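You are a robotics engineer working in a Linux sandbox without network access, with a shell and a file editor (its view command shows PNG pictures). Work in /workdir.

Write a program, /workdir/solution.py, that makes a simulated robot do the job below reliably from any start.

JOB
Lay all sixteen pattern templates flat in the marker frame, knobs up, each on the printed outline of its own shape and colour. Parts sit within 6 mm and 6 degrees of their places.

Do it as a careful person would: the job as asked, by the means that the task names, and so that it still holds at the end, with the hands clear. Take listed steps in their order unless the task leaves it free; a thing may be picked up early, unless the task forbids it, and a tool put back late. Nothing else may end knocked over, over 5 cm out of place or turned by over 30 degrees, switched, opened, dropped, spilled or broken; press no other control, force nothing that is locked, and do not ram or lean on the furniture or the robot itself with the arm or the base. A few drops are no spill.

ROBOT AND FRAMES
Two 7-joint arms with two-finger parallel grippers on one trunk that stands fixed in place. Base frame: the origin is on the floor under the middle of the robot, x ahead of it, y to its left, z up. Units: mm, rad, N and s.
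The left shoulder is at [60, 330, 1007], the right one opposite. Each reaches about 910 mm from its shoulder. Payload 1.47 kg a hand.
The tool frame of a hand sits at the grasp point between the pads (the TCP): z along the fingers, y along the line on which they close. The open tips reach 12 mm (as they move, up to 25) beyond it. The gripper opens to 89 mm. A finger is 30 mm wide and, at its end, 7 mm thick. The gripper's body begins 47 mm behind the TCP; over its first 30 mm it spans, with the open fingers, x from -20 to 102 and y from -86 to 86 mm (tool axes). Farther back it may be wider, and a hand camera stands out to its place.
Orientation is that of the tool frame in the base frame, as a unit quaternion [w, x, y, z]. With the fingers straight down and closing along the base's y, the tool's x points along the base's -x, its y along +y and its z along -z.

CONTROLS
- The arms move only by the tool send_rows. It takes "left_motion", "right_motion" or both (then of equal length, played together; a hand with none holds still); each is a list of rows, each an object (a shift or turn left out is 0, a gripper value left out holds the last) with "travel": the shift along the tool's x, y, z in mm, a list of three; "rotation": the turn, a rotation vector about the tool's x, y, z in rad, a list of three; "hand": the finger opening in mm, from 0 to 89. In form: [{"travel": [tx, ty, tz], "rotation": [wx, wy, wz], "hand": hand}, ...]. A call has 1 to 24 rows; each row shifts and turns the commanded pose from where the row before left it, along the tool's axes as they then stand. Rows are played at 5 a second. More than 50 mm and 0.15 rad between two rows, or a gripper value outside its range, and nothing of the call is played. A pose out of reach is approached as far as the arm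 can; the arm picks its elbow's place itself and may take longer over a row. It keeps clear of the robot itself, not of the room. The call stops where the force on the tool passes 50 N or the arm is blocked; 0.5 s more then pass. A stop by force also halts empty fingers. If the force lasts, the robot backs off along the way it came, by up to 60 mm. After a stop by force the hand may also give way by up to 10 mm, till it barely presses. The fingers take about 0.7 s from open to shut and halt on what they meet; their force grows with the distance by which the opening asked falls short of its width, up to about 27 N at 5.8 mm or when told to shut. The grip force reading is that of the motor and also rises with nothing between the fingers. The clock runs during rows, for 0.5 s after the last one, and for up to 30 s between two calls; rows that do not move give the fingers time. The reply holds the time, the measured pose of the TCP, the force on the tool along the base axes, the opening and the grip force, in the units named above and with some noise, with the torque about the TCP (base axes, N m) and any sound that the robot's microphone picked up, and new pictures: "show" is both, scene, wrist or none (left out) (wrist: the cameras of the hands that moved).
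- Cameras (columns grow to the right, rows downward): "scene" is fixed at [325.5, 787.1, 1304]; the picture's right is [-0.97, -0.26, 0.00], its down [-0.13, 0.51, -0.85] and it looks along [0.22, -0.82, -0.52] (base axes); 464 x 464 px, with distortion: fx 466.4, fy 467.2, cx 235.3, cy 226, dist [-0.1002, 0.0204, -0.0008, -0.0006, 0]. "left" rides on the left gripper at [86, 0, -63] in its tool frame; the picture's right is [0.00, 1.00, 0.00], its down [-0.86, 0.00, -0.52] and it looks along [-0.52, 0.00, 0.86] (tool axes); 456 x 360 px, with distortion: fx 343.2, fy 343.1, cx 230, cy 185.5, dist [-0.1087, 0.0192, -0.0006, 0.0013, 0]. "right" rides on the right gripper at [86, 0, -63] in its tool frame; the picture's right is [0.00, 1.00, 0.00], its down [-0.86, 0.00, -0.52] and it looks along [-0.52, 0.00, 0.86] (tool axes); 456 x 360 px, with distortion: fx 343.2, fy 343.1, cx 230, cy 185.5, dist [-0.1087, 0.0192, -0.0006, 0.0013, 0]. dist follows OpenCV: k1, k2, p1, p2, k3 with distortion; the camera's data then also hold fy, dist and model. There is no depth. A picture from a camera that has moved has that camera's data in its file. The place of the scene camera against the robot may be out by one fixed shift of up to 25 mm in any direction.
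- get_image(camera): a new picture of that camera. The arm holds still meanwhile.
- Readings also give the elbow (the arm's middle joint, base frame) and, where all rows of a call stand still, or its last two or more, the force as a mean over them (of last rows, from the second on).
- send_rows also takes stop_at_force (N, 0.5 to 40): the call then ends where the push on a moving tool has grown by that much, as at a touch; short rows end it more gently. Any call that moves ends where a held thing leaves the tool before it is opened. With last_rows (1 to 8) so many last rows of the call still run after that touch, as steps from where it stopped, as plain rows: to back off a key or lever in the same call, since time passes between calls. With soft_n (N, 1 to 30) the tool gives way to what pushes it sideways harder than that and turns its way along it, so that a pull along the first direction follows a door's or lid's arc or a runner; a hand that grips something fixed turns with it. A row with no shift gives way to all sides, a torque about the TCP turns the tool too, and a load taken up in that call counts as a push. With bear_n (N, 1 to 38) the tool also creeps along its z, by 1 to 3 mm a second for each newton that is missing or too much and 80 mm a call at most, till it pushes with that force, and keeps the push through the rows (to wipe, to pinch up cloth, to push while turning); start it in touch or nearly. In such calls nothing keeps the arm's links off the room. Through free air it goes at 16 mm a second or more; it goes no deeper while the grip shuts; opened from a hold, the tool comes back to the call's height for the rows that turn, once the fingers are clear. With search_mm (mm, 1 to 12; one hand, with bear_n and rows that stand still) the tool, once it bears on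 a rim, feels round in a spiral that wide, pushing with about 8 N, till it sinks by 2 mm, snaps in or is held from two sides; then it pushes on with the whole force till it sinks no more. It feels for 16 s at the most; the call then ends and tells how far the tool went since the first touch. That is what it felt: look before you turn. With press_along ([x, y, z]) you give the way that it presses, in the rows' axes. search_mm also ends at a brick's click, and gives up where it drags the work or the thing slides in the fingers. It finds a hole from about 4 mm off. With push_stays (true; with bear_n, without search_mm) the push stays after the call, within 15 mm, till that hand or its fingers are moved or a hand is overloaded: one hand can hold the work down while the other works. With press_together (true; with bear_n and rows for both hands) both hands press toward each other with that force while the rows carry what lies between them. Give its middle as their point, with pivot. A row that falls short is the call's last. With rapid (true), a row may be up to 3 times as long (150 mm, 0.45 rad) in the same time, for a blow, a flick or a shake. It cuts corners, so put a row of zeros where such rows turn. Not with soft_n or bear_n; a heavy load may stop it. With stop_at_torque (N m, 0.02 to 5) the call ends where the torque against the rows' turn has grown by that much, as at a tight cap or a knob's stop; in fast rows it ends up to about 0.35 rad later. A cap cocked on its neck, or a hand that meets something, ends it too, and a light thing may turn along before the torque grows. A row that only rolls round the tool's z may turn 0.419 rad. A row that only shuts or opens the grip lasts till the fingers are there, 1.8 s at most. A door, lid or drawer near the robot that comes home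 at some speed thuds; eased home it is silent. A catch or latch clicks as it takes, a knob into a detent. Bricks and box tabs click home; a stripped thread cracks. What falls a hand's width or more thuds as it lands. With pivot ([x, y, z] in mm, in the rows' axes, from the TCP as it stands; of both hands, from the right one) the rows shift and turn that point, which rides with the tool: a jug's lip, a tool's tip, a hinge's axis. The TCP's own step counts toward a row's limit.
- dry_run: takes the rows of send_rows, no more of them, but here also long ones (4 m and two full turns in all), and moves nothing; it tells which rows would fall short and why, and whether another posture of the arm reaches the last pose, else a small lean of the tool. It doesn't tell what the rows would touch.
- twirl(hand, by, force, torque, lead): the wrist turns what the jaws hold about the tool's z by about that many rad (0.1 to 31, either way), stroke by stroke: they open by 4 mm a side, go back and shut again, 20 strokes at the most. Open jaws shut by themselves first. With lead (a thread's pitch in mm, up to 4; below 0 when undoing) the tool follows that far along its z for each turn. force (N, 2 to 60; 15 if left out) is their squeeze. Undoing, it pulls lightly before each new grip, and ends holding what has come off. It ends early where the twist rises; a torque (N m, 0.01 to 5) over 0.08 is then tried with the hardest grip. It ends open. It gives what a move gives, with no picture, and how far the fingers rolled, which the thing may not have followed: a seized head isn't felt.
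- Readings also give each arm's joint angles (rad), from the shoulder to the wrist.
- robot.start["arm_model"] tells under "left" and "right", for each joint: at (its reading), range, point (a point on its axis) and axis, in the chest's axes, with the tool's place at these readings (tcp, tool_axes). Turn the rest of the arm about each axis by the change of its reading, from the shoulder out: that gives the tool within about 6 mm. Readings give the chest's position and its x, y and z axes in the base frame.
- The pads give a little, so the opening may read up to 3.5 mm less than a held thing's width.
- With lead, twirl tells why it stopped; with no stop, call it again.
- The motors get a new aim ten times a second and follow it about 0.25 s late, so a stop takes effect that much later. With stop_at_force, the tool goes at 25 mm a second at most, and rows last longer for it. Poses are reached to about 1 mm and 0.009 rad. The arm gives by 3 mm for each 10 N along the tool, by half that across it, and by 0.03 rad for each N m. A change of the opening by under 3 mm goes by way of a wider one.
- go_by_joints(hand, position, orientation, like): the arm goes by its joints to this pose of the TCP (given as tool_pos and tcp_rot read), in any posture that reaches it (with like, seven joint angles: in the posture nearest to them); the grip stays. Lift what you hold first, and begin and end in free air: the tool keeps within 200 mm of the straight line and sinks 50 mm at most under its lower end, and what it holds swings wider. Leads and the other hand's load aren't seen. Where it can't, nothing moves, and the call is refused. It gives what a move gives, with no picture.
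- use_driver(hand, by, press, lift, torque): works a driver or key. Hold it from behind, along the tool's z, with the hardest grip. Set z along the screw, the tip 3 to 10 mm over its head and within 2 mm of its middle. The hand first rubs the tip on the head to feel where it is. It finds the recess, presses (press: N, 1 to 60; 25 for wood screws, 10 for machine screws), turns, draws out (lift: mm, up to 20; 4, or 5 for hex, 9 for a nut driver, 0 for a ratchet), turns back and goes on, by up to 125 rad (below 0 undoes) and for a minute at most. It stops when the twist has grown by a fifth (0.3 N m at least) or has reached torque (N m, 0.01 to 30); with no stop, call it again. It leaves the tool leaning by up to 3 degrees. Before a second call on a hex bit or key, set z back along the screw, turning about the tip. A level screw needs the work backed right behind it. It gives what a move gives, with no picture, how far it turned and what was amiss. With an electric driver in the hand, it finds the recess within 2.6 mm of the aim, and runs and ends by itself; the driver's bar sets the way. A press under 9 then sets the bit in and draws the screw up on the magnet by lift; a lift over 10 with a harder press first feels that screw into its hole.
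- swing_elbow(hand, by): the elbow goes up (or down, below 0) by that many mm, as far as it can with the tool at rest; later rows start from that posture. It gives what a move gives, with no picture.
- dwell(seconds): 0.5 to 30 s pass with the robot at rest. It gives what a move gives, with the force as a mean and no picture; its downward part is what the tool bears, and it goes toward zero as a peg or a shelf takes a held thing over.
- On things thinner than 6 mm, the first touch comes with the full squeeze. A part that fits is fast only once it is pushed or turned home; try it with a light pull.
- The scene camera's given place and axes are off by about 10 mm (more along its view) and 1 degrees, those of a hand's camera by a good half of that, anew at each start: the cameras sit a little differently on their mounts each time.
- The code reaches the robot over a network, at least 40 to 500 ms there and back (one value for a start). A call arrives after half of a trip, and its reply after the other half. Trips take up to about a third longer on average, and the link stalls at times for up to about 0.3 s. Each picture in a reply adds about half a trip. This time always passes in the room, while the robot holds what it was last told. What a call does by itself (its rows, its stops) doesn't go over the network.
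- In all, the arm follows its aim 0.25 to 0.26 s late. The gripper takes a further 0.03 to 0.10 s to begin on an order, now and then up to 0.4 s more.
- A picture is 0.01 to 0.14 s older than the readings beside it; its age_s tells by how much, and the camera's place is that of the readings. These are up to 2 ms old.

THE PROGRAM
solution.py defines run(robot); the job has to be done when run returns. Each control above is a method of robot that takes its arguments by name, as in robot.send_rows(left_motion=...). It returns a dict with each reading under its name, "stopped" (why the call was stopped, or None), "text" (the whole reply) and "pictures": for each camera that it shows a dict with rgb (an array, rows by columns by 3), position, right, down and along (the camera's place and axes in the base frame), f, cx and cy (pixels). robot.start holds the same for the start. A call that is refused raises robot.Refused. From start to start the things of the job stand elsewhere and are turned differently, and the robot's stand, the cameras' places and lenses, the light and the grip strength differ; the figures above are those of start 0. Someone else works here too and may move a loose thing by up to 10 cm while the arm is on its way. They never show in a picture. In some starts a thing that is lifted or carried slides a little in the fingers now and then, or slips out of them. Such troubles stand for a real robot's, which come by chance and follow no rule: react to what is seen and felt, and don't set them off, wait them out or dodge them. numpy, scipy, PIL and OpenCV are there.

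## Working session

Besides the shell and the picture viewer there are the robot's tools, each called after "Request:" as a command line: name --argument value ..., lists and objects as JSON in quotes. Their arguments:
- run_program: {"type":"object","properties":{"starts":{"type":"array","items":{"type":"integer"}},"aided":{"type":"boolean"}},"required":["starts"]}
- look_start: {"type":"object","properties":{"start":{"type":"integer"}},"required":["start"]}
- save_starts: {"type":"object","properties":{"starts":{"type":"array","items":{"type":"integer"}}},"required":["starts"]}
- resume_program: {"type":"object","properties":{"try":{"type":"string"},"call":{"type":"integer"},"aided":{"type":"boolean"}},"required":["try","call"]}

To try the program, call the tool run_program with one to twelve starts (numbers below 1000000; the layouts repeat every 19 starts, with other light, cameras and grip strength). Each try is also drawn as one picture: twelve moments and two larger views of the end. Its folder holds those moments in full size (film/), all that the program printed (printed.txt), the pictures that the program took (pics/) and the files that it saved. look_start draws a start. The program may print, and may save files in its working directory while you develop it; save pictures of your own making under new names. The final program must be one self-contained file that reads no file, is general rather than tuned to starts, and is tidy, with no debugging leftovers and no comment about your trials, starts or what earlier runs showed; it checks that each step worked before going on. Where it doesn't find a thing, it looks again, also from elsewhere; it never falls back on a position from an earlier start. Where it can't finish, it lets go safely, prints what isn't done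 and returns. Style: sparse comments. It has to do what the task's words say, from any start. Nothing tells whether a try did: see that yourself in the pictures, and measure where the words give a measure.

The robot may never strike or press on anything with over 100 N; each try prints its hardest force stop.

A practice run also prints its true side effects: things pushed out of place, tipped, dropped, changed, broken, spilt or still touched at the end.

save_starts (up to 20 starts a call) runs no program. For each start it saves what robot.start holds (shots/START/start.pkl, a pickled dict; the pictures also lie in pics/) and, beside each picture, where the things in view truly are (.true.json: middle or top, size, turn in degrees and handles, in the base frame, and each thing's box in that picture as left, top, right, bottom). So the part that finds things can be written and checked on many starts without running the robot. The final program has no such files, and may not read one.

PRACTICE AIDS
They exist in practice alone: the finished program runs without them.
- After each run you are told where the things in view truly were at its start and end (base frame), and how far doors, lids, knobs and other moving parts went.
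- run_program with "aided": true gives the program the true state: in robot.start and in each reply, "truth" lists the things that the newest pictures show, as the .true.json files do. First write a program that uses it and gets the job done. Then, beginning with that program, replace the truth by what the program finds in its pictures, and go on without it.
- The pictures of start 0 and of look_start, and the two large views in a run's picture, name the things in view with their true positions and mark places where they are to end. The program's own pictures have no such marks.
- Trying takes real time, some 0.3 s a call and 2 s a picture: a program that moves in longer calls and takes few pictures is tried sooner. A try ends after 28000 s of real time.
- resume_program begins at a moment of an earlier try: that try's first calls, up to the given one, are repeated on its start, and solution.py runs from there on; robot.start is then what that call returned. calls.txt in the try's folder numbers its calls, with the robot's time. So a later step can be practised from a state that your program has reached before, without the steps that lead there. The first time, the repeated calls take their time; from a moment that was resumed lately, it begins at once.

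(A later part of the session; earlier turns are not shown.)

```bash
cd /workdir; cat src/p2b_detect.py src/p3_motion.py
```

```text
# ---------------------------------------------------------------- finding templates

class Piece:
    """A template, the pictures that show it where it is now, and the slot it is seated in."""

    def __init__(self, shape, T, views=()):
        self.shape, self.T, self.views = shape, T, list(views)
        self.slot, self.failures = None, 0

    def solids(self):
        return self.shape.solids(self.T)


def solids_of(pieces):
    return [solid for piece in pieces for solid in piece.solids()]


class Patches:
    """A picture's patches of one colour: the knobs on them and the distance from their borders."""

    def __init__(self, view, colour, z):
        self.view = view
        mask = colour_mask(view, colour).astype(np.uint8)
        size = np.clip(KNOB / view.scale(view.on_plane(view.centre, z)), 4, 16)
        light = brightness(view.rgb)
        spot = cv2.GaussianBlur(light, (0, 0), 1.5 * size) - cv2.GaussianBlur(light, (0, 0), 0.6 * size)
        peaks = (spot == cv2.dilate(spot, disc(size))) & (spot > 0.17) & view.clear & (mask == 0)
        peaks &= cv2.GaussianBlur(mask.astype(np.float32), (0, 0), 1.3 * size) > 0.3
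        self.knobs = np.argwhere(peaks)[:, ::-1].astype(float)
        self.strengths = spot[peaks]
        mask = cv2.morphologyEx(mask, cv2.MORPH_OPEN, disc(1))
        outer = cv2.findContours(mask, cv2.RETR_EXTERNAL, cv2.CHAIN_APPROX_SIMPLE)[0]
        cv2.drawContours(mask, outer, -1, 1, -1)
        near = cv2.dilate(peaks.astype(np.uint8), disc(2.5 * size)) > 0
        knob = cv2.morphologyEx((near & (light < np.log(62))).astype(np.uint8), cv2.MORPH_OPEN, disc(size / 2))
        clear = view.clear & (cv2.dilate(knob, disc(2)) == 0)
        border = (mask > cv2.erode(mask, disc(1))) & (cv2.erode(clear.astype(np.uint8), disc(2)) > 0)
        distance = cv2.distanceTransform((~border).astype(np.uint8), cv2.DIST_L2, 3)
        self.distance = np.where(clear, np.where(mask > 0, -distance, distance), np.nan).astype(np.float32)

    def misfit(self, points):
        """How far (mm, capped) points of an outline lie off the border; a neighbour may continue the patch."""
        flat = points.reshape(-1, 3)
        u, v = np.rint(self.view.project(flat)).astype(int).T
        h, w = self.distance.shape
        d = self.distance[np.clip(v, 0, h - 1), np.clip(u, 0, w - 1)]
        d = d * self.view.scale(flat[:50])
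        return np.where(d < 0, np.minimum(-d, 5), np.minimum(d, 8)).reshape(points.shape[:-1])


def outline_misfit(shape, poses, patches):
    points = raised(shape.rim[::max(1, len(shape.rim) // 36)], PLATE - 1)
    points = points @ poses[:, :3, :3].transpose(0, 2, 1) + poses[:, None, :3, 3]
    misfit = np.array([p.misfit(points) for p in patches])
    misfit = (np.nansum(misfit, 2) + 3.0 * 3) / (np.isfinite(misfit).sum(2) + 3)
    return np.average(np.sort(misfit, 0), 0, 0.55 ** np.arange(len(patches)))


def fit_piece(shape, T, views, solids, spread, reaches, **options):
    def measure(at, reach):
        return [m for view in views for m in piece_marks(view, at, shape, solids, reach)]
    return Fit(T, measure, spread, reaches, **options)


def best_views(views, point, count):
    """The pictures that show a place's surroundings best."""
    around = point + raised(np.vstack([RING[::2] * 18, RING[::2] * 50]), 0.0)
    merit = [view.sees(around).mean() ** 2 * view.sees(point[None])[0] * unit(view.eye - point)[2] ** 2
             / np.linalg.norm(view.eye - point) for view in views]
    return [views[i] for i in np.argsort(merit)[::-1][:count] if merit[i] > 0]


TILTS = [np.zeros(3)] + [raised(d * angle, 0.0) for angle, step in ((0.3, 2), (0.6, 2)) for d in RING[::step]]
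TURNS = np.array([pose(rot=tilt) @ level((0, 0, 0), yaw) @ pose((0, 0, -(PLATE + HEIGHT) / 2))
                  for tilt in TILTS for yaw in np.radians(np.arange(0, 360, 8))])


def identify(view, pixel, colour, patches, solids, table):
    """The template whose knob shows at a pixel, with its misfit."""
    knobs = [view.on_plane(pixel, table + height) for height in (14, 20, 26, 34)]
    views = best_views(list(patches), knobs[2], 4)
    near = [patches[v][colour] for v in views]
    guesses = []
    for shape in SHAPES.values():
        if shape.colour == colour:
            poses = np.concatenate([shifted(TURNS, knob) for knob in knobs])
            misfit = outline_misfit(shape, poses, near) + 0.6 * np.arccos(np.clip(poses[:, 2, 2], -1, 1))
            for _ in range(3):
                best = poses[misfit.argmin()]
                guesses.append((misfit.min(), shape, best))
                alike = np.cos(yaw_of(best) - np.arctan2(poses[:, 1, 0] - poses[:, 0, 1], poses[:, 0, 0] + poses[:, 1, 1]))
                misfit[(alike > 0.85) & (poses[:, :3, 2] @ best[:3, 2] > 0.9)] = 99
    guesses.sort(key=lambda guess: guess[0])
    found = []
    for misfit, shape, T in guesses[:7]:
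        if misfit < min(guesses[0][0] + 0.9, 4.0):
            fit = fit_piece(shape, T, views, solids, (8, 8, 6, 0.3, 0.3, 0.3), (7, 4, 2, 1))
            found.append((outline_misfit(shape, fit.T[None], near)[0] + 3 * (1 - fit.share), Piece(shape, fit.T, views), fit))
    return min(found, key=lambda f: f[0], default=(99, None, None))


def find_pieces(views, known, solids, table, wanted):
    """Templates in the pictures beside the known ones; wanted tells whether a place is of interest."""
    patches = {view: {colour: Patches(view, colour, table + 26) for colour in ("orange", "teal")} for view in views}
    knobs = [(unit(view.rays(pixel))[2] - 0.5 * strength, view, pixel, colour)
             for view in views for colour, p in patches[view].items() for pixel, strength in zip(p.knobs, p.strengths)]
    found, failed = [], []
    for _, view, pixel, colour in sorted(knobs, key=lambda knob: knob[0]):
        place = view.on_plane(pixel, table + 24)
        explained = view.cover([Solid(inset(p.shape.outline, -5), -2, HEIGHT, p.T) for p in known + found
                                if np.linalg.norm(p.T[:2, 3] - place[:2]) < 100])
        if explained[int(pixel[1]), int(pixel[0])] or not wanted(place):
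            continue
        if sum(np.linalg.norm(place - other) < 12 for other in failed) < 3:
            misfit, piece, fit = identify(view, pixel, colour, patches, solids + solids_of(known + found), table)
            if misfit < 2.6:
                piece.misfit, piece.fit = misfit, fit
                found.append(piece)
            else:
                failed.append(place)
                DEBUG and print("failed", place, misfit, piece and piece.shape.name)
    return found
DEBUG = False


def painted(piece):
    """Whether some picture shows the template's colour all over its plate."""
    points = apply(piece.T, raised(piece.shape.points - 4 * piece.shape.outward, PLATE))
    for view in piece.views:
        seen = points[view.visible(points, piece.solids()[1:], 2.0)]
        if len(seen) > 8 and (tint(view.sample(view.project(seen)[None]), piece.shape.colour) > 0.065).mean() > 0.8:
            return True
    return False


# ---------------------------------------------------------------- room for the hand

def block_points(xs, ys, zs):
    return np.stack(np.meshgrid(xs, ys, zs), -1).reshape(-1, 3).astype(float)


BODY_POINTS = np.vstack([
    block_points([-22, 0, 22], [-52, -26, 0, 26, 52], [-47]),
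    block_points([-31, 31], [-52, 0, 52], [-90]),
    block_points([-61], [-24, 0, 24], [-88, -128]),
    block_points([74], [-14, -5, 5, 14], [-74, -98]),
    block_points([84, 94], [-14, -5, 5, 14], [-58]),
    block_points([104], [-14, -5, 5, 14], [-66, -86]),
    raised(RING[::2] * 43, -160.0), raised(RING[::2] * 43, -290.0)])


def finger_points(gap):
    h = gap / 2
    one = np.vstack([block_points(np.linspace(-15, 15, 7), [h, h + 7], [FINGERTIP]),
                     block_points([-15, 15], [h, h + 7], [19]),
                     block_points(np.linspace(-15, 15, 7), [h, h + 13], [13]),
                     block_points([-15, -5, 5, 15], [h + 13], [2]),
                     block_points([-15, 15], [h + 26], [-14]),
                     block_points([-12, 12], [h + 46], [-55])])
    return np.vstack([one, one * (1, -1, 1)])


class Room:
    """The wall, the table top and the things on it."""

    def __init__(self, wall, table, solids):
        self.wall, self.table, self.solids = wall, table, solids
        self.top = max([table] + [solid.high[2] for solid in solids])

    def to_wall(self, points):
        return self.wall[0] + self.wall[1] * points[..., 1] - points[..., 0]

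    def clearance(self, poses, points):
        """For each pose, how far (30 at most) the points that ride on it stay off everything."""
        P = points @ poses[:, :3, :3].transpose(0, 2, 1) + poses[:, None, :3, 3]
        d = np.minimum(np.minimum(self.to_wall(P), P[..., 2] - self.table), 30.0)
        low, high = P.min((0, 1)), P.max((0, 1))
        for solid in self.solids:
            if (solid.low - 30 < high).all() and (solid.high + 30 > low).all():
                near = ((P > solid.low - 30) & (P < solid.high + 30)).all(-1)
                d[near] = np.minimum(d[near], solid.distance(P[near]))
        return d.min(1)

    def slack(self, tools, gap):
        """Room left beyond the margins, which are narrow for the fingers."""
        tools = np.reshape(tools, (-1, 4, 4))
        return np.minimum(4 * (self.clearance(tools, finger_points(gap)) - 0.5),
                          self.clearance(tools, BODY_POINTS) - 4)


def between(A, B, step=40.0, turn=0.13):
    """Poses from A (left out) to B."""
    spin = rotvec(B[:3, :3] @ A[:3, :3].T)
    shift = B[:3, 3] - A[:3, 3]
    count = max(1, int(np.ceil(max(np.linalg.norm(shift) / step, np.linalg.norm(spin) / turn))))
    return [pose(A[:3, 3] + shift * t, pose(rot=spin * t)[:3, :3] @ A[:3, :3])
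            for t in np.arange(1, count + 1) / count]


# ---------------------------------------------------------------- the arms

class Retry(Exception):
    """A step did not work; the job looks again and plans anew."""


class Kinematics:
    def __init__(self, start, name):
        model = start["arm_model"][name]
        chest = pose(start["chest position"], Rotation.from_matrix(np.array(start["chest axes"]).T).as_matrix())
        self.at, self.range = np.array(model["at"]), np.array(model["range"])
        self.points = apply(chest, np.array(model["point"]))
        self.axes = unit(np.array(model["axis"]) @ chest[:3, :3].T)
        self.tool = chest @ pose(model["tcp"], Rotation.from_matrix(np.array(model["tool_axes"]).T).as_matrix())
        self.shoulder = self.points[0]

    def forward(self, q):
        """Tool poses and Jacobians for rows of joint angles."""
        R, t = np.tile(np.eye(3), (len(q), 1, 1)), np.zeros((len(q), 3))
        points, axes = [], []
        for point, axis, angle in zip(self.points, self.axes, (q - self.at).T):
            points.append(R @ point + t)
            axes.append(R @ axis)
            R = R @ Rotation.from_rotvec(angle[:, None] * axis).as_matrix()
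            t = points[-1] - R @ point
        T = np.tile(np.eye(4), (len(q), 1, 1))
        T[:, :3, :3], T[:, :3, 3] = R @ self.tool[:3, :3], R @ self.tool[:3, 3] + t
        points, axes = np.stack(points, 1), np.stack(axes, 1)
        return T, np.concatenate([np.cross(axes, T[:, None, :3, 3] - points) / 300, axes], 2)

    def track(self, q, tools, steps, free):
        for _ in range(steps):
            T, J = self.forward(q)
            error = np.hstack([(tools[:, :3, 3] - T[:, :3, 3]) / 300,
                               rotvec(tools[:, :3, :3] @ T[:, :3, :3].transpose(0, 2, 1))])
            J = J * np.array(free)[:, None]
            step = (J @ np.linalg.solve(J.transpose(0, 2, 1) @ J + 1e-3 * np.eye(6), error[..., None]))[..., 0]
            q = q + step / np.maximum(1, abs(step).max(1) / 0.4)[:, None]
        return q, np.linalg.norm(error, axis=1)

    def ease(self, q, error):
        """How far (rad) a posture is from a joint's end, a stretched arm or a straight wrist."""
        ends = np.minimum(q - self.range[:, 0], self.range[:, 1] - q).min(1)
        ease = np.minimum.reduce([ends - 0.1, q[:, 3] - 0.72, q[:, 5] - 0.2])
        return np.where(error < 0.005, ease, -1.0)

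    def solve(self, tools):
        """Elbow-up postures for tool poses, and their ease."""
        tools = np.reshape(tools, (-1, 4, 4))
        wrist = tools[:, :3, 3] - 247 * tools[:, :3, 2] - self.shoulder
        q = np.tile([0, 0.4, 0, 1.7, 0, 1.0, 0], (len(tools), 1))
        q[:, 0] = np.arctan2(wrist[:, 1], wrist[:, 0]) * np.sign(self.axes[0, 2])
        T, J = self.forward(q)
        x = tools[:, :3, 0]
        q[:, 6] = np.arctan2((np.cross(T[:, :3, 0], x) * J[:, 6, 3:]).sum(1), (T[:, :3, 0] * x).sum(1))
        q, error = self.track(q, tools, 11, [1, 1, 0, 1, 1, 1, 1])
        q[:, 6] = wrap(q[:, 6])
        return q, self.ease(q, error)


class Arm:
    def __init__(self, robot, name):
        self.robot, self.name = robot, name
        self.side = 1 if name == "left" else -1
        self.kinematics = Kinematics(robot.start, name)
        self.mount, self.gains = pose(CAMERA[:3, :3].T @ CAMERA[:3, 3]), np.ones(3)
        self.read(robot.start)
        self.aim = self.tool
        self.home = pose((300, 470 * self.side, 1000), tool_turn(0.5 * self.side, 0))

    def read(self, reply):
        w, x, y, z = reply[self.name + "_tcp_rot"]
        self.tool = pose(reply[self.name + "_tool_pos"], Rotation.from_quat([x, y, z, w]).as_matrix())
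        self.q = np.array(reply[self.name + "_joint angles"])
        self.gap = reply[self.name + "_finger_gap"]
        self.force = np.array(reply.get(self.name + "_mean force", reply[self.name + "_wrist_force"]))
        self.torque = np.array(reply[self.name + "_wrist_torque"])
        self.reply = reply

    def holds(self):
        return 10.5 < self.gap < 17

    def view(self):
        view = View(self.reply["pictures"][self.name], self.tool, self.gap)
        view.arm = self
        view.calibrate(self.mount, self.gains)
        return view

    def look(self):
        self.send([self.aim], show="wrist")
        return self.view()

    def rows(self, path):
        rows, last = [], self.aim
        for tool in path:
            step, last = inv(last) @ tool, tool
            rows.append({"travel": step[:3, 3].tolist(), "rotation": rotvec(step).tolist()})
        return rows

    def send(self, path, gap=None, **options):
        """Plays a path; tells whether it ran to its end."""
        for first in range(0, len(path), 24):
            part = path[first:first + 24]
            rows = self.rows(part)
            if gap is not None:
                rows[0]["hand"] = float(gap)
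            self.read(self.robot.send_rows(**{self.name + "_motion": rows}, **options))
            if any("out of reach" in key for key in self.reply):
                self.aim = self.tool
                raise Retry("the arm fell short")
            if self.reply["stopped"]:
                self.aim = self.tool
                return False
            self.aim = part[-1]
        return True

    def move(self, *tools, gap=None, **options):
        """Through free air, coming gently to rest."""
        path = [self.aim] + [T for A, B in zip((self.aim,) + tools, tools) for T in between(A, B)]
        if not self.send(path[1:-1] + between(path[-2], path[-1], 14.0, 0.06) + [path[-1]], gap, **options):
            raise Retry(self.reply["stopped"])

    def feel(self, tool, force=3.0, step=4.0):
        """A slow move that ends at a touch; tells whether it arrived."""
        return self.send(between(self.aim, tool, step, 0.008 * step) + [tool], stop_at_force=force)

    def trim(self, tool, within=0.45):
        """Takes out what the readings show to be left of a move."""
        for _ in range(3):
            shift, spin = tool[:3, 3] - self.tool[:3, 3], rotvec(tool[:3, :3] @ self.tool[:3, :3].T)
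            if np.linalg.norm(shift[:2]) < within and abs(shift[2]) < 2 * within and abs(spin).max() < 0.013 * within:
                break
            self.aim = self.tool
            self.move(tool)

    def grip(self, gap, **options):
        self.send([self.aim] * 3, gap, **options)

    def can_play(self, path):
        picked = np.unique(np.rint(np.linspace(0, len(path) - 1, 24)).astype(int))
        reply = self.robot.dry_run(**{self.name + "_motion": self.rows([path[i] for i in picked])})
        return "short" not in reply["text"]

    def swing(self, tool, q):
        x, y, z, w = Rotation.from_matrix(tool[:3, :3]).as_quat().tolist()
        try:
            self.read(self.robot.go_by_joints(hand=self.name, position=tool[:3, 3].tolist(),
                                              orientation=[w, x, y, z], like=q.tolist()))
        except self.robot.Refused:
            return False
        if self.reply["stopped"] or np.linalg.norm(self.tool[:3, 3] - tool[:3, 3]) > 8:
            self.aim = self.tool
            raise Retry("a swing of the arm ended early")
        self.aim = tool
        return True

    def travel(self, tool, room, load=None):
        """To a pose in the elbow-up posture, drawing up and back from the wall as far as is needed."""
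        points = np.vstack([BODY_POINTS, finger_points(self.gap)] + ([] if load is None else [load]))

        def drawn_back(T, height, distance):
            p = T[:3, 3]
            return shifted(T, (min(0, room.to_wall(p) - distance), 0, max(0, room.table + height - p[2])))

        for height, distance in ((120, 0), (140, 110), (160, 170), (200, 230), (260, 300)):
            start, end = drawn_back(self.aim, height, distance), drawn_back(tool, height, distance)
            q, ease = self.kinematics.solve(end)
            here, error = self.kinematics.track(self.q[None], start[None], 8, np.ones(7))
            sweep = self.kinematics.forward(here + (q - here) * np.linspace(0, 1, 25)[:, None])[0]
            if ease[0] < -0.25 or error[0] > 0.02 or room.clearance(sweep, points).min() < 30:
                continue
            if np.linalg.norm(start[:3, 3] - self.aim[:3, 3]) > 1:
                self.move(shifted(self.aim, UP * (start[2, 3] - self.aim[2, 3])), start)
            if self.swing(end, q[0]) or self.swing_by_stages(end, q[0], here[0]):
                if np.linalg.norm(tool[:3, 3] - end[:3, 3]) > 1:
                    self.move(shifted(tool, UP * (end[2, 3] - tool[2, 3])), tool)
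                return
        raise Retry("no free way for the arm")

    def swing_by_stages(self, tool, q, here):
        stages = here + (q - here) * np.array([[1 / 3], [2 / 3]])
        return all(self.swing(T, s) for T, s in zip([*self.kinematics.forward(stages)[0], tool], [*stages, q]))

    def carry(self, tool, room, load, then):
        """Takes a load low over everything to a pose, from which a further one must be in reach."""
        points = np.vstack([BODY_POINTS, finger_points(self.gap), load])
        q = self.kinematics.solve(tool)[0][0]
        shift = tool[:3, 3] - self.aim[:3, 3]
        t = np.linspace(0, 1, 2 + int(max(np.linalg.norm(shift) / 35, abs(q - self.q).max() / 0.09)))[:, None]
        path = self.kinematics.forward(self.q + (q - self.q) * t)[0]
        path[0], path[-1] = self.aim, tool
        path[:, :3, 3] = self.aim[:3, 3] + shift * t
        P = points @ path[:, :3, :3].transpose(0, 2, 1) + path[:, None, :3, 3]
        path[:, 0, 3] -= np.maximum(0, 20 - room.to_wall(P).min(1))
        path[:, 2, 3] += np.maximum(0, room.top + 9 - P[..., 2].min(1))
        if self.can_play([*path, tool, then]):
            self.move(*path, tool)
        else:
            self.travel(tool, room, load)
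```

```bash
cd /workdir; cat src/p4_survey.py src/p5_job.py recorder.py
```

```text
# ---------------------------------------------------------------- what is where

OPEN, LOOSE = 28.0, 21.0
FLAT = (1.0, 1.0, 0.01, 1e-4, 1e-4, 0.03)
FROM_ABOVE = [(0, 35), (0, 42), (0, 25), (40, 33), (-40, 33), (75, 31), (-75, 31), (0, 50), (150, 5), (0, 10)]
FROM_LEFT = [(80, 10), (120, 10), (60, 25), (50, 40), (25, 50)]
FROM_RIGHT = [(-azimuth, lean) for azimuth, lean in FROM_LEFT]
FROM_BEHIND = [(150, -12), (-150, -12), (150, -20), (-150, -20), (0, 55)]
FROM_AHEAD = [(150, 25), (-150, 25), (120, 25), (-120, 25), (0, 12), (90, 35), (-90, 35), (0, 48)]


class GiveUp(Exception):
    pass


def aimed(target, distance, azimuth, lean):
    """The tool pose whose camera looks at a point from that far."""
    R = tool_turn(np.radians(azimuth), np.radians(lean))
    return pose(target - R @ (CAMERA[:3, 2] * distance + CAMERA[:3, 3]), R)


def within(T, half, points):
    return (abs(apply(inv(T), points)[..., :2]) < half).all(-1)


class Bench:
    """What is known of the table, and the looks that keep it up to date."""

    def __init__(self, robot):
        self.arms = [Arm(robot, "left"), Arm(robot, "right")]
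        self.active = None
        self.wall = (max(arm.tool[0, 3] for arm in self.arms) + 180, 0.0)
        self.floor = robot.start["chest position"][2] - 250
        self.frame = self.board = None
        self.pieces = []

    @property
    def table(self):
        return self.floor - FRAME_BASE - BOARD_THICK

    def laid(self):
        return [piece for piece in self.pieces if piece.slot]

    def solids(self, *without):
        return solids_of(p for p in self.pieces if p not in without) + rim_solids(self.frame)

    def room(self, without=None):
        solids = []
        if self.frame is not None:
            solids = self.solids(without) + [Solid(rectangle(*-FRAME_OUTER, *FRAME_OUTER), -FRAME_BASE, 0, self.frame)]
        if self.board is not None:
            solids.append(Solid(rectangle(*-BOARD_HALF, *BOARD_HALF), -BOARD_THICK, 0, self.board))
        return Room(self.wall, self.table, solids)

    def use(self, arm):
        """Only one arm at a time is over the table."""
        for other in self.arms:
            if other is not arm and np.linalg.norm(other.aim[:3, 3] - other.home[:3, 3]) > 30:
                other.travel(other.home, self.room())
        self.active = arm

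    def take(self, arm, tool):
        self.use(arm)
        arm.travel(tool, self.room())
        return arm.look()

    def look_at(self, arm, target, distance, ways):
        """A picture, if there is one to be had, from the first (azimuth, lean) way that the arm can take."""
        toward = target - arm.kinematics.shoulder
        bearing = np.degrees(np.arctan2(toward[1], toward[0]))
        tools = np.array([aimed(target, distance, bearing + azimuth, lean) for azimuth, lean in ways])
        good = (arm.kinematics.solve(tools)[1] > -0.05) & (self.room().slack(tools, OPEN) > 20)
        good &= (tools[:, 1, 3] * arm.side > -330) & (tools[:, 0, 3] > 230)
        for tool in tools[good][:2]:
            try:
                return [self.take(arm, tool)]
            except Retry as trouble:
                log("no view:", trouble)
        return []

    def look_round(self, point, distance=320):
        arm = self.arms[int(point[1] < 0)]
        target = np.array([min(point[0], self.wall[0] - 60), point[1], self.floor])
        return [v for ways in (FROM_ABOVE, FROM_LEFT, FROM_RIGHT) for v in self.look_at(arm, target, distance, ways)]

    def look_at_frame(self):
        views = []
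        for arm in sorted(self.arms, key=lambda arm: arm is not self.active):
            target = self.frame[:3, 3] + (0, 45 * arm.side, 0)
            for ways in (FROM_ABOVE, FROM_LEFT if arm.side > 0 else FROM_RIGHT, FROM_BEHIND):
                views += self.look_at(arm, target, 290, ways)
        return views

    def sweep(self, shift=0.0):
        views = []
        for arm in sorted(self.arms, key=lambda arm: arm is not self.active):
            for row, back in enumerate((120, 270, 410)):
                for side in (90, 270, 450)[::-1 if row == 1 else 1]:
                    middle = (self.frame if self.board is None else self.board)[1, 3]
                    target = np.array([self.wall[0] - back + shift / 2, middle + (side + shift) * arm.side, self.floor])
                    views += self.look_at(arm, target, 340, FROM_ABOVE)
        return views

    def first_look(self):
        """Finds the wall and the frame roughly, from where the hands can safely be."""
        views = []
        for arm in self.arms:
            views.append(arm.look())
            arm.grip(OPEN)
        for x, y, lean in ((450, 150, 60), (470, 260, 66), (430, 100, 45)):
            for arm in self.arms[::-1]:
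                tool = pose((x, y * arm.side - 30, self.floor + 280), tool_turn(0.25 * arm.side, np.radians(lean)))
                views.append(self.take(arm, tool))
                arm.gains = 72 / mat_shade([view for view in views if view.arm is arm])
            for view in views:
                view.calibrate(view.arm.mount, view.arm.gains)
            (score, p, yaw), z = max((spot_frame(Map(views, z, 5), np.radians(np.arange(0, 360, 4))), z)
                                     for z in self.floor + np.arange(-40, 41, 20))
            if score > 55000:
                self.floor, self.frame = z, level((*p, z), yaw)
                if self.find_wall(views):
                    return views
        raise GiveUp("the marker frame or the wall behind it was not found")

    def find_wall(self, views):
        score, edge, slope = spot_wall(Map(views, self.table, 1.5), self.frame[0, 3] + 110)
        if score > 8:
            self.wall = (edge + 6, slope)
        return score > 8

    def calibrate(self):
        """Measures how both cameras sit on their hands, with the frame's print as the target."""
        for _ in range(3):
            views, groups = self.first_look(), []
            for arm in self.arms:
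                target = self.frame[:3, 3] + (0, 30 * arm.side, 0)
                taken = [view for ways in (FROM_ABOVE, FROM_LEFT, FROM_RIGHT, FROM_BEHIND, FROM_AHEAD)
                         for view in self.look_at(arm, target, 250, ways)]
                fits = [fit_frame([view], self.frame, [], (20, 20, 15, 0.03, 0.03, 0.1), (12, 7, 3.5, 1.5))
                        for view in taken]
                groups.append([fit for fit in fits if fit.share > 0.6 and fit.found > 150])
                views += taken
            if min(map(len, groups)) < 3:
                continue
            frame, mounts, residual = fit_mounts(groups, self.frame)
            log("calibration", frame[:3, 3], residual, list(map(len, groups)))
            if residual < 0.5:
                self.frame, self.floor = frame, frame[2, 3]
                for arm, mount in zip(self.arms, mounts):
                    arm.mount = mount
                for view in views:
                    view.calibrate(view.arm.mount, view.arm.gains)
                return views
        raise GiveUp("the hand cameras could not be calibrated on the frame")

    def survey(self):
        views = self.calibrate() + self.sweep()
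        self.find_wall(views)
        score, p, yaw = spot_board(Map(views, self.floor - FRAME_BASE, 2), np.radians(np.arange(-8, 8.1, 0.5)))
        if score < 20000:
            raise GiveUp("the board under the frame was not found")
        self.board = level((*p, self.floor - FRAME_BASE), yaw)
        self.update(views)

    def shift_frame(self, frame):
        frame = level((*frame[:2, 3], self.floor), yaw_of(frame))
        for piece in self.laid():
            piece.T = frame @ inv(self.frame) @ piece.T
        self.frame = frame

    def track_frame(self, views, spread=(2, 2, 0.01, 1e-4, 1e-4, 0.01), reaches=(3.5, 1.5, 0.8)):
        """Follows the frame; tells whether the pictures show it about where it was."""
        laid = [(piece.shape, inv(self.frame) @ piece.T) for piece in self.laid()]
        loose = solids_of(piece for piece in self.pieces if not piece.slot)
        fit = fit_frame(views, self.frame, loose, spread, reaches, laid)
        log("   frame", fit.found, fit.tried, (fit.T - self.frame)[:2, 3], np.degrees(wrap(yaw_of(fit.T) - yaw_of(self.frame))))
        if fit.share > 0.55 and fit.found >= 15:
            self.shift_frame(fit.T)
        return fit.share > 0.55 or fit.tried < 15

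    def find_frame(self):
        for distance in (380, 430):
            views = self.look_round(self.frame[:3, 3], distance)
            score, p, yaw = spot_frame(Map(views, self.floor, 3), np.radians(np.arange(0, 360, 3)))
            self.shift_frame(level((*p, self.floor), yaw))
            if self.track_frame(views, (15, 15, 0.01, 1e-4, 1e-4, 0.1), (10, 6, 3, 1.5)):
                return views
        raise Retry("the frame was not found again")

    def settle(self, piece):
        """A template that is all but level lies on the frame's floor, the board or the table."""
        p = piece.T[:3, 3]
        z = self.table + BOARD_THICK * within(self.board, BOARD_HALF, p)
        z = self.floor if within(self.frame, FRAME_INNER, p) else z
        piece.slot = self.slot_of(piece)
        if piece.slot or (tilt_of(piece.T) < 0.07 and abs(p[2] - z) < 3.5):
            solids = self.solids(piece)
            free = fit_piece(piece.shape, piece.T, piece.views, solids, (1, 1, 1, 0.02, 0.02, 0.02), (1,))
            flat = fit_piece(piece.shape, level((*p[:2], z), yaw_of(piece.T)), piece.views, solids, FLAT, (2.5, 1))
            if piece.slot or abs(p[2] - z) < 1.0 or flat.share > free.share - 0.12:
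                piece.T = flat.T

    def slot_of(self, piece):
        """The slot in which a template lies flat, if any."""
        place = inv(self.frame) @ piece.T
        if place[2, 3] < 1.2 and tilt_of(place) < 0.08:
            for slot in SLOTS:
                off = inv(slot.T) @ place
                if (slot.shape is piece.shape and np.linalg.norm(off[:2, 3]) < 4.8
                        and min(abs(wrap(yaw_of(off) - turn)) for turn in slot.shape.turns) < 0.075):
                    return slot
        return None

    def confirm(self, piece, views):
        """Refits a template to new pictures; False where they show that it is no longer there."""
        views = best_views(views, piece.T[:3, 3], 4)
        if not views:
            return True
        spread = (2, 2, 1.5, 0.03, 0.03, 0.03)
        fit = fit_piece(piece.shape, piece.T, views, self.solids(piece), spread, (4, 2, 1))
        if max(map(fit.share_in, views)) < 0.6:
            piece.views and log("   not confirmed", piece.shape.name, fit.found, fit.tried)
            return fit.tried < 12
        if len(views) > 1 and fit.error[2] < 0.4:
            piece.T, piece.views = fit.T, views
            if piece.slot:
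                log("   laid", piece.shape.name, (inv(piece.slot.T) @ inv(self.frame) @ fit.T)[:3, 3], np.degrees(tilt_of(fit.T)), fit.found, fit.tried)
            self.settle(piece)
        return True

    def on_bench(self, point):
        return within(self.board, BOARD_HALF + (170, 230), point) and self.room().to_wall(point) > -10

    def update(self, views):
        """Checks the frame and the known templates in new pictures, and adds the other templates in them."""
        if not self.track_frame(best_views(views[::-1], self.frame[:3, 3], 3)):
            views = self.find_frame()
        for piece in list(self.pieces):
            if not self.confirm(piece, views):
                self.pieces.remove(piece)
        for slot in SLOTS:
            T = shifted(self.frame @ slot.T, self.frame[:3, :2] @ slot.pack * 0.7)
            if all(np.linalg.norm((piece.T - T)[:2, 3]) > 15 for piece in self.pieces):
                piece = Piece(slot.shape, T)
                if self.confirm(piece, views) and piece.slot and painted(piece):
                    self.pieces.append(piece)
        for piece in find_pieces(views, self.pieces, rim_solids(self.frame), self.table, self.on_bench):
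            self.pieces.append(piece)
            self.settle(piece)
            log("   found", piece.shape.name, piece.T[:3, 3], np.degrees(yaw_of(piece.T)), np.degrees(tilt_of(piece.T)), piece.misfit)


# ---------------------------------------------------------------- grips and places

AZIMUTHS = np.radians(np.arange(0, 360, 15))
LEANS = np.radians([-60, -45, -30, -15, 0, 10, 20, 30, 40, 50, 60, 72])
BACK_OFF = 70.0


def grip_on_knob(azimuth, lean):
    """The tool in a template's axes: the fingers' lower corner just over the plate and close to the knob."""
    R, tilt = tool_turn(azimuth, lean), abs(lean)
    shift = np.sign(lean) * 15 * np.cos(tilt) * np.clip(tilt / 0.68 - 0.25, 0, 1.6)
    tip = np.array([shift * np.cos(azimuth), shift * np.sin(azimuth), PLATE + 2 + 15 * np.sin(tilt)])
    return pose(tip - FINGERTIP * R[:, 2], R)


GRIPS = np.array([[grip_on_knob(azimuth, lean) for lean in LEANS] for azimuth in AZIMUTHS])
LEAN_COST = np.array([9.0, 6.0, 3.0, 1.2, 0.15, 0.0, 0.0, 0.2, 0.7, 2.0, 4.0, 7.0])
# Held more aslant than this, a template is set down edge first.
RESTING = np.clip(np.arange(len(LEANS)), 2, 9)


def backed(tool, by=BACK_OFF):
    return tool @ pose((0, 0, -by))


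def way_in_slack(room, tools, gap):
    ways = [backed(tools, by) for by in (0, 8, 20, 40, BACK_OFF)] + [shifted(tools, UP * 20), shifted(tools, UP * 45)]
    return np.min([room.slack(way, gap) for way in ways], 0)


def gaps(outline, obstacles, shifts):
    """The least gap between a convex outline and convex obstacles, for each shift of the outline."""
    least = np.full(len(shifts), np.inf)
    for obstacle in obstacles:
        axes = np.vstack([normals(outline), -normals(obstacle)])
        apart = (obstacle @ axes.T).min(0) - (outline @ axes.T).max(0)
        least = np.minimum(least, (apart - shifts @ axes.T).max(1))
    return least


def footprint(shape, T):
    return apply(T, raised(shape.outline, 0.0))[:, :2]


def rim_outlines(T):
    return [solid.corners[:4, :2] for solid in rim_solids(T)]


class Move:
    """A template taken with one grip to a slot (turned one of its ways) or to a resting place."""

    def __init__(self, cost, arm, piece, grip, slot=None, turn=0.0, rest=None):
        self.cost, self.arm, self.piece, self.grip = cost, arm, piece, grip
        self.slot, self.turn, self.rest = slot, turn, rest


class Planner:
    def __init__(self, bench):
        self.bench = bench
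        self.random = np.random.default_rng(0)

    def costs(self, tools, room, gap):
        """For each arm and tool pose, how awkward it is to get there; infinite where it can't be done."""
        flat = tools.reshape(-1, 4, 4)
        slack = way_in_slack(room, flat, gap)
        costs = np.full((2, len(flat)), np.inf)
        for cost, arm in zip(costs, self.bench.arms):
            ok = (slack > 0) & (np.linalg.norm(flat[:, :3, 3] - arm.kinematics.shoulder, axis=1) < 930)
            ok &= flat[:, 1, 3] * arm.side > -330
            if ok.any():
                ease = np.minimum(arm.kinematics.solve(flat[ok])[1], arm.kinematics.solve(backed(flat[ok]))[1] + 0.05)
                cost[ok] = (np.where(ease > -0.1, 25 * np.maximum(0, 0.25 - ease) ** 2, np.inf)
                            + 0.02 * np.maximum(0, 12 - slack[ok]) ** 2)
        return costs.reshape(2, *tools.shape[:-2])

    def resting_places(self, piece, near, count):
        """Level places, well apart, with the turns at which a template lies free there."""
        bench, room = self.bench, self.bench.room(piece)
        others = [footprint(p.shape, p.T) for p in bench.pieces if p is not piece] + rim_outlines(bench.frame)
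        places = []
        for T, half in ((bench.board, BOARD_HALF), (bench.frame, FRAME_INNER)):
            x, y = (np.arange(-h + 30, h - 29, 15) for h in half)
            points = apply(T, block_points(x, y, [0]))
            if T is bench.board:
                points = points[~within(bench.frame, FRAME_OUTER, points)]
            free = []
            for yaw in AZIMUTHS:
                outline = footprint(piece.shape, level((0, 0, 0), yaw))
                corners = points[:, None] + raised(outline, 0.0)
                free.append((gaps(outline, others, points[:, :2]) > 9) & within(T, half + 3, corners).all(1)
                            & (room.to_wall(corners).min(1) > 25))
            places += [(p, turns) for p, turns in zip(points, np.array(free).T) if turns.any()]
        places.sort(key=lambda place: np.linalg.norm(place[0][:2] - near) - 120 * place[1].mean())
        chosen = []
        for point, turns in places:
            if len(chosen) < count and all(np.linalg.norm(point - other) > 70 for other, _ in chosen):
                chosen.append((point, turns))
        return chosen

    def plan(self, piece, slot):
        bench, room = self.bench, self.bench.room(piece)
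        taking = self.costs(piece.T @ GRIPS, room, OPEN) + LEAN_COST
        taking += self.random.uniform(0, min(piece.failures, 3) * 1.5, taking.shape)
        taking += np.array([0.3 * (arm is not bench.active) for arm in bench.arms])[:, None, None]
        laying = np.array([self.costs(bench.frame @ slot.T @ level((*slot.pack @ slot.T[:2, :2], 0), turn) @ GRIPS,
                                      room, LOOSE) for turn in slot.shape.turns])
        laying[..., (LEANS < -0.3) | (LEANS > 0.9)] = np.inf
        total = taking + laying
        turn, arm, azimuth, lean = at = np.unravel_index(total.argmin(), total.shape)
        best = Move(total[at], bench.arms[arm], piece, GRIPS[azimuth, lean], slot, slot.shape.turns[turn])
        if best.cost < 4 or not np.isfinite(taking.min()) or not np.isfinite(laying.min()):
            return best
        laying = laying.min(0) + LEAN_COST
        near = np.array([min(piece.T[0, 3], bench.frame[0, 3]) - 60, (piece.T[1, 3] + 2 * bench.frame[1, 3]) / 3])
        for point, free in self.resting_places(piece, near, 7):
            resting = self.costs(shifted(GRIPS, point), room, OPEN)
            for k in np.flatnonzero(free):
                turned = np.roll(resting, -k, 1)
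                first = taking + turned[..., RESTING]
                cost = first.min() + min((laying + turned).min(), 30 + abs(point[1]) / 50) + 3
                if cost < best.cost:
                    arm, azimuth, lean = np.unravel_index(first.argmin(), first.shape)
                    best = Move(cost, bench.arms[arm], piece, GRIPS[azimuth, lean], rest=level(point, AZIMUTHS[k]))
        return best

    def ways_to_rest(self, arm, piece, held):
        """Poses at which a template can be set down with the grip that it is in, the easiest first."""
        room, ways = self.bench.room(piece), []
        for point, free in self.resting_places(piece, np.array([520, arm.tool[1, 3]]), 8):
            rests = np.array([level(point, yaw) for yaw in AZIMUTHS[free]])
            costs = self.costs(rests @ inv(held), room, OPEN)[self.bench.arms.index(arm)]
            ways.append((costs.min() + np.linalg.norm(point - arm.tool[:3, 3]) / 200, rests[costs.argmin()]))
        return [rest for cost, rest in sorted(ways, key=lambda way: way[0]) if np.isfinite(cost)]

    def next_move(self, patient):
        """The best move for the next open slot; unless patient, for a later one if that has none."""
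        bench = self.bench
        for slot in SLOTS:
            if all(piece.slot is not slot for piece in bench.pieces):
                pieces = [p for p in bench.pieces if p.shape is slot.shape and not p.slot and p.failures < 7]
                moves = [self.plan(piece, slot) for piece in pieces]
                move = min(moves, key=lambda move: move.cost, default=None)
                if move and np.isfinite(move.cost):
                    return move
                if patient:
                    break
        return None

    def berths(self, slot):
        """In the frame: where a template goes in with most room, and where it lies packed against the others."""
        bench = self.bench
        obstacles = rim_outlines(np.eye(4)) + [footprint(p.shape, inv(bench.frame) @ p.T) for p in bench.laid()]
        filled = [piece.slot for piece in bench.laid()]
        pack = slot.pack * all(other in filled for other in SLOTS[:SLOTS.index(slot)])
        steps = np.arange(-3.6, 3.7, 0.15)
        shifts = block_points(steps, steps, [0])[:, :2]
        turns = np.radians(np.arange(-1.5, 1.6, 0.25))[:, None]
        gap = np.array([gaps(footprint(slot.shape, slot.T @ level((0, 0, 0), turn)), obstacles, shifts)
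                        for turn in turns[:, 0]])
        entering = -np.minimum(gap, 2.4) + 0.04 * np.linalg.norm(shifts - pack, axis=1) + 14 * abs(turns)
        lying = 4 * np.maximum(0, -gap) + np.linalg.norm(shifts - pack, axis=1) + 70 * abs(turns)
        best = [np.unravel_index(cost.argmin(), cost.shape) for cost in (entering, lying)]
        log("   berths", shifts[best[0][1]], gap[best[0]], shifts[best[1][1]], gap[best[1]])
        return [shifted(slot.T @ level((0, 0, 0), turns[i, 0]), (*shifts[j], 0)) for i, j in best]


import pickle as _pickle, time as _time
_run = run
np.set_printoptions(suppress=True, linewidth=200, precision=2)
_LOG = []
def log(*a):
    _LOG.append(f'{len(REC.log)} ' + ' '.join(str(np.round(x, 2) if isinstance(x, (float, np.floating, np.ndarray)) else x) for x in a))
    if 'TROUBLE' in _LOG[-1] or 'SWEEP' in _LOG[-1]: print(_LOG[-1][:150])
class _Rec:
    def __init__(s, robot):
        s._r = robot; s.log = []; s.start = robot.start; s.Refused = robot.Refused
    def __getattr__(s, k):
        f = getattr(s._r, k)
        def call(**kw):
            try: r = f(**kw)
            except s._r.Refused as e:
                s.log.append((k, kw, {'refused': str(e), 'pictures': {}})); log('REFUSED', k, e); raise
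            s.log.append((k, kw, r))
            if r.get('stopped') and 'stop_at_force' not in kw: log('STOPPED', r['stopped'])
            return r
        return call
CTX = []
def _watch(name):
    f = getattr(Job, name)
    def g(s, *a):
        global JOB
        JOB = s
        b = s.bench
        piece = [x for x in a if isinstance(x, Piece)][0]
        e = dict(kind=name, n=len(REC.log), shape=piece.shape.name, T0=piece.T.copy(), held0=s.hold and s.hold.T, frame=b.frame,
                 others=[(p.shape.name, p.T) for p in b.pieces if p is not piece])
        try: return f(s, *a)
        finally:
            e.update(T=piece.T.copy(), held=s.hold and s.hold.T, n1=len(REC.log)); CTX.append(e)
    setattr(Job, name, g)
for _n in ('check_place', 'check_grip', 'release', 'pick'): _watch(_n)
JOB = None
def run(robot):
    global REC
    REC = rec = _Rec(robot)
    t = _time.time()
    try: _run(rec)
    finally:
        _pickle.dump(dict(start=robot.start, log=rec.log), open('log.pkl', 'wb'))
        if JOB: _pickle.dump(dict(ctx=CTX, mounts={a.name: (a.mount, a.gains) for a in JOB.bench.arms}, frame=JOB.bench.frame, board=JOB.bench.board, wall=JOB.bench.wall,
            final=[(p.shape.name, p.T) for p in JOB.bench.pieces]), open('ctx.pkl', 'wb'))
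        print(len(rec.log), 'calls', f'real {_time.time() - t:.0f} s')
        open('log.txt', 'w').write('\n'.join(_LOG) + f'\nreal {_time.time() - t:.0f} s cpu {_time.process_time():.0f}\n')
```

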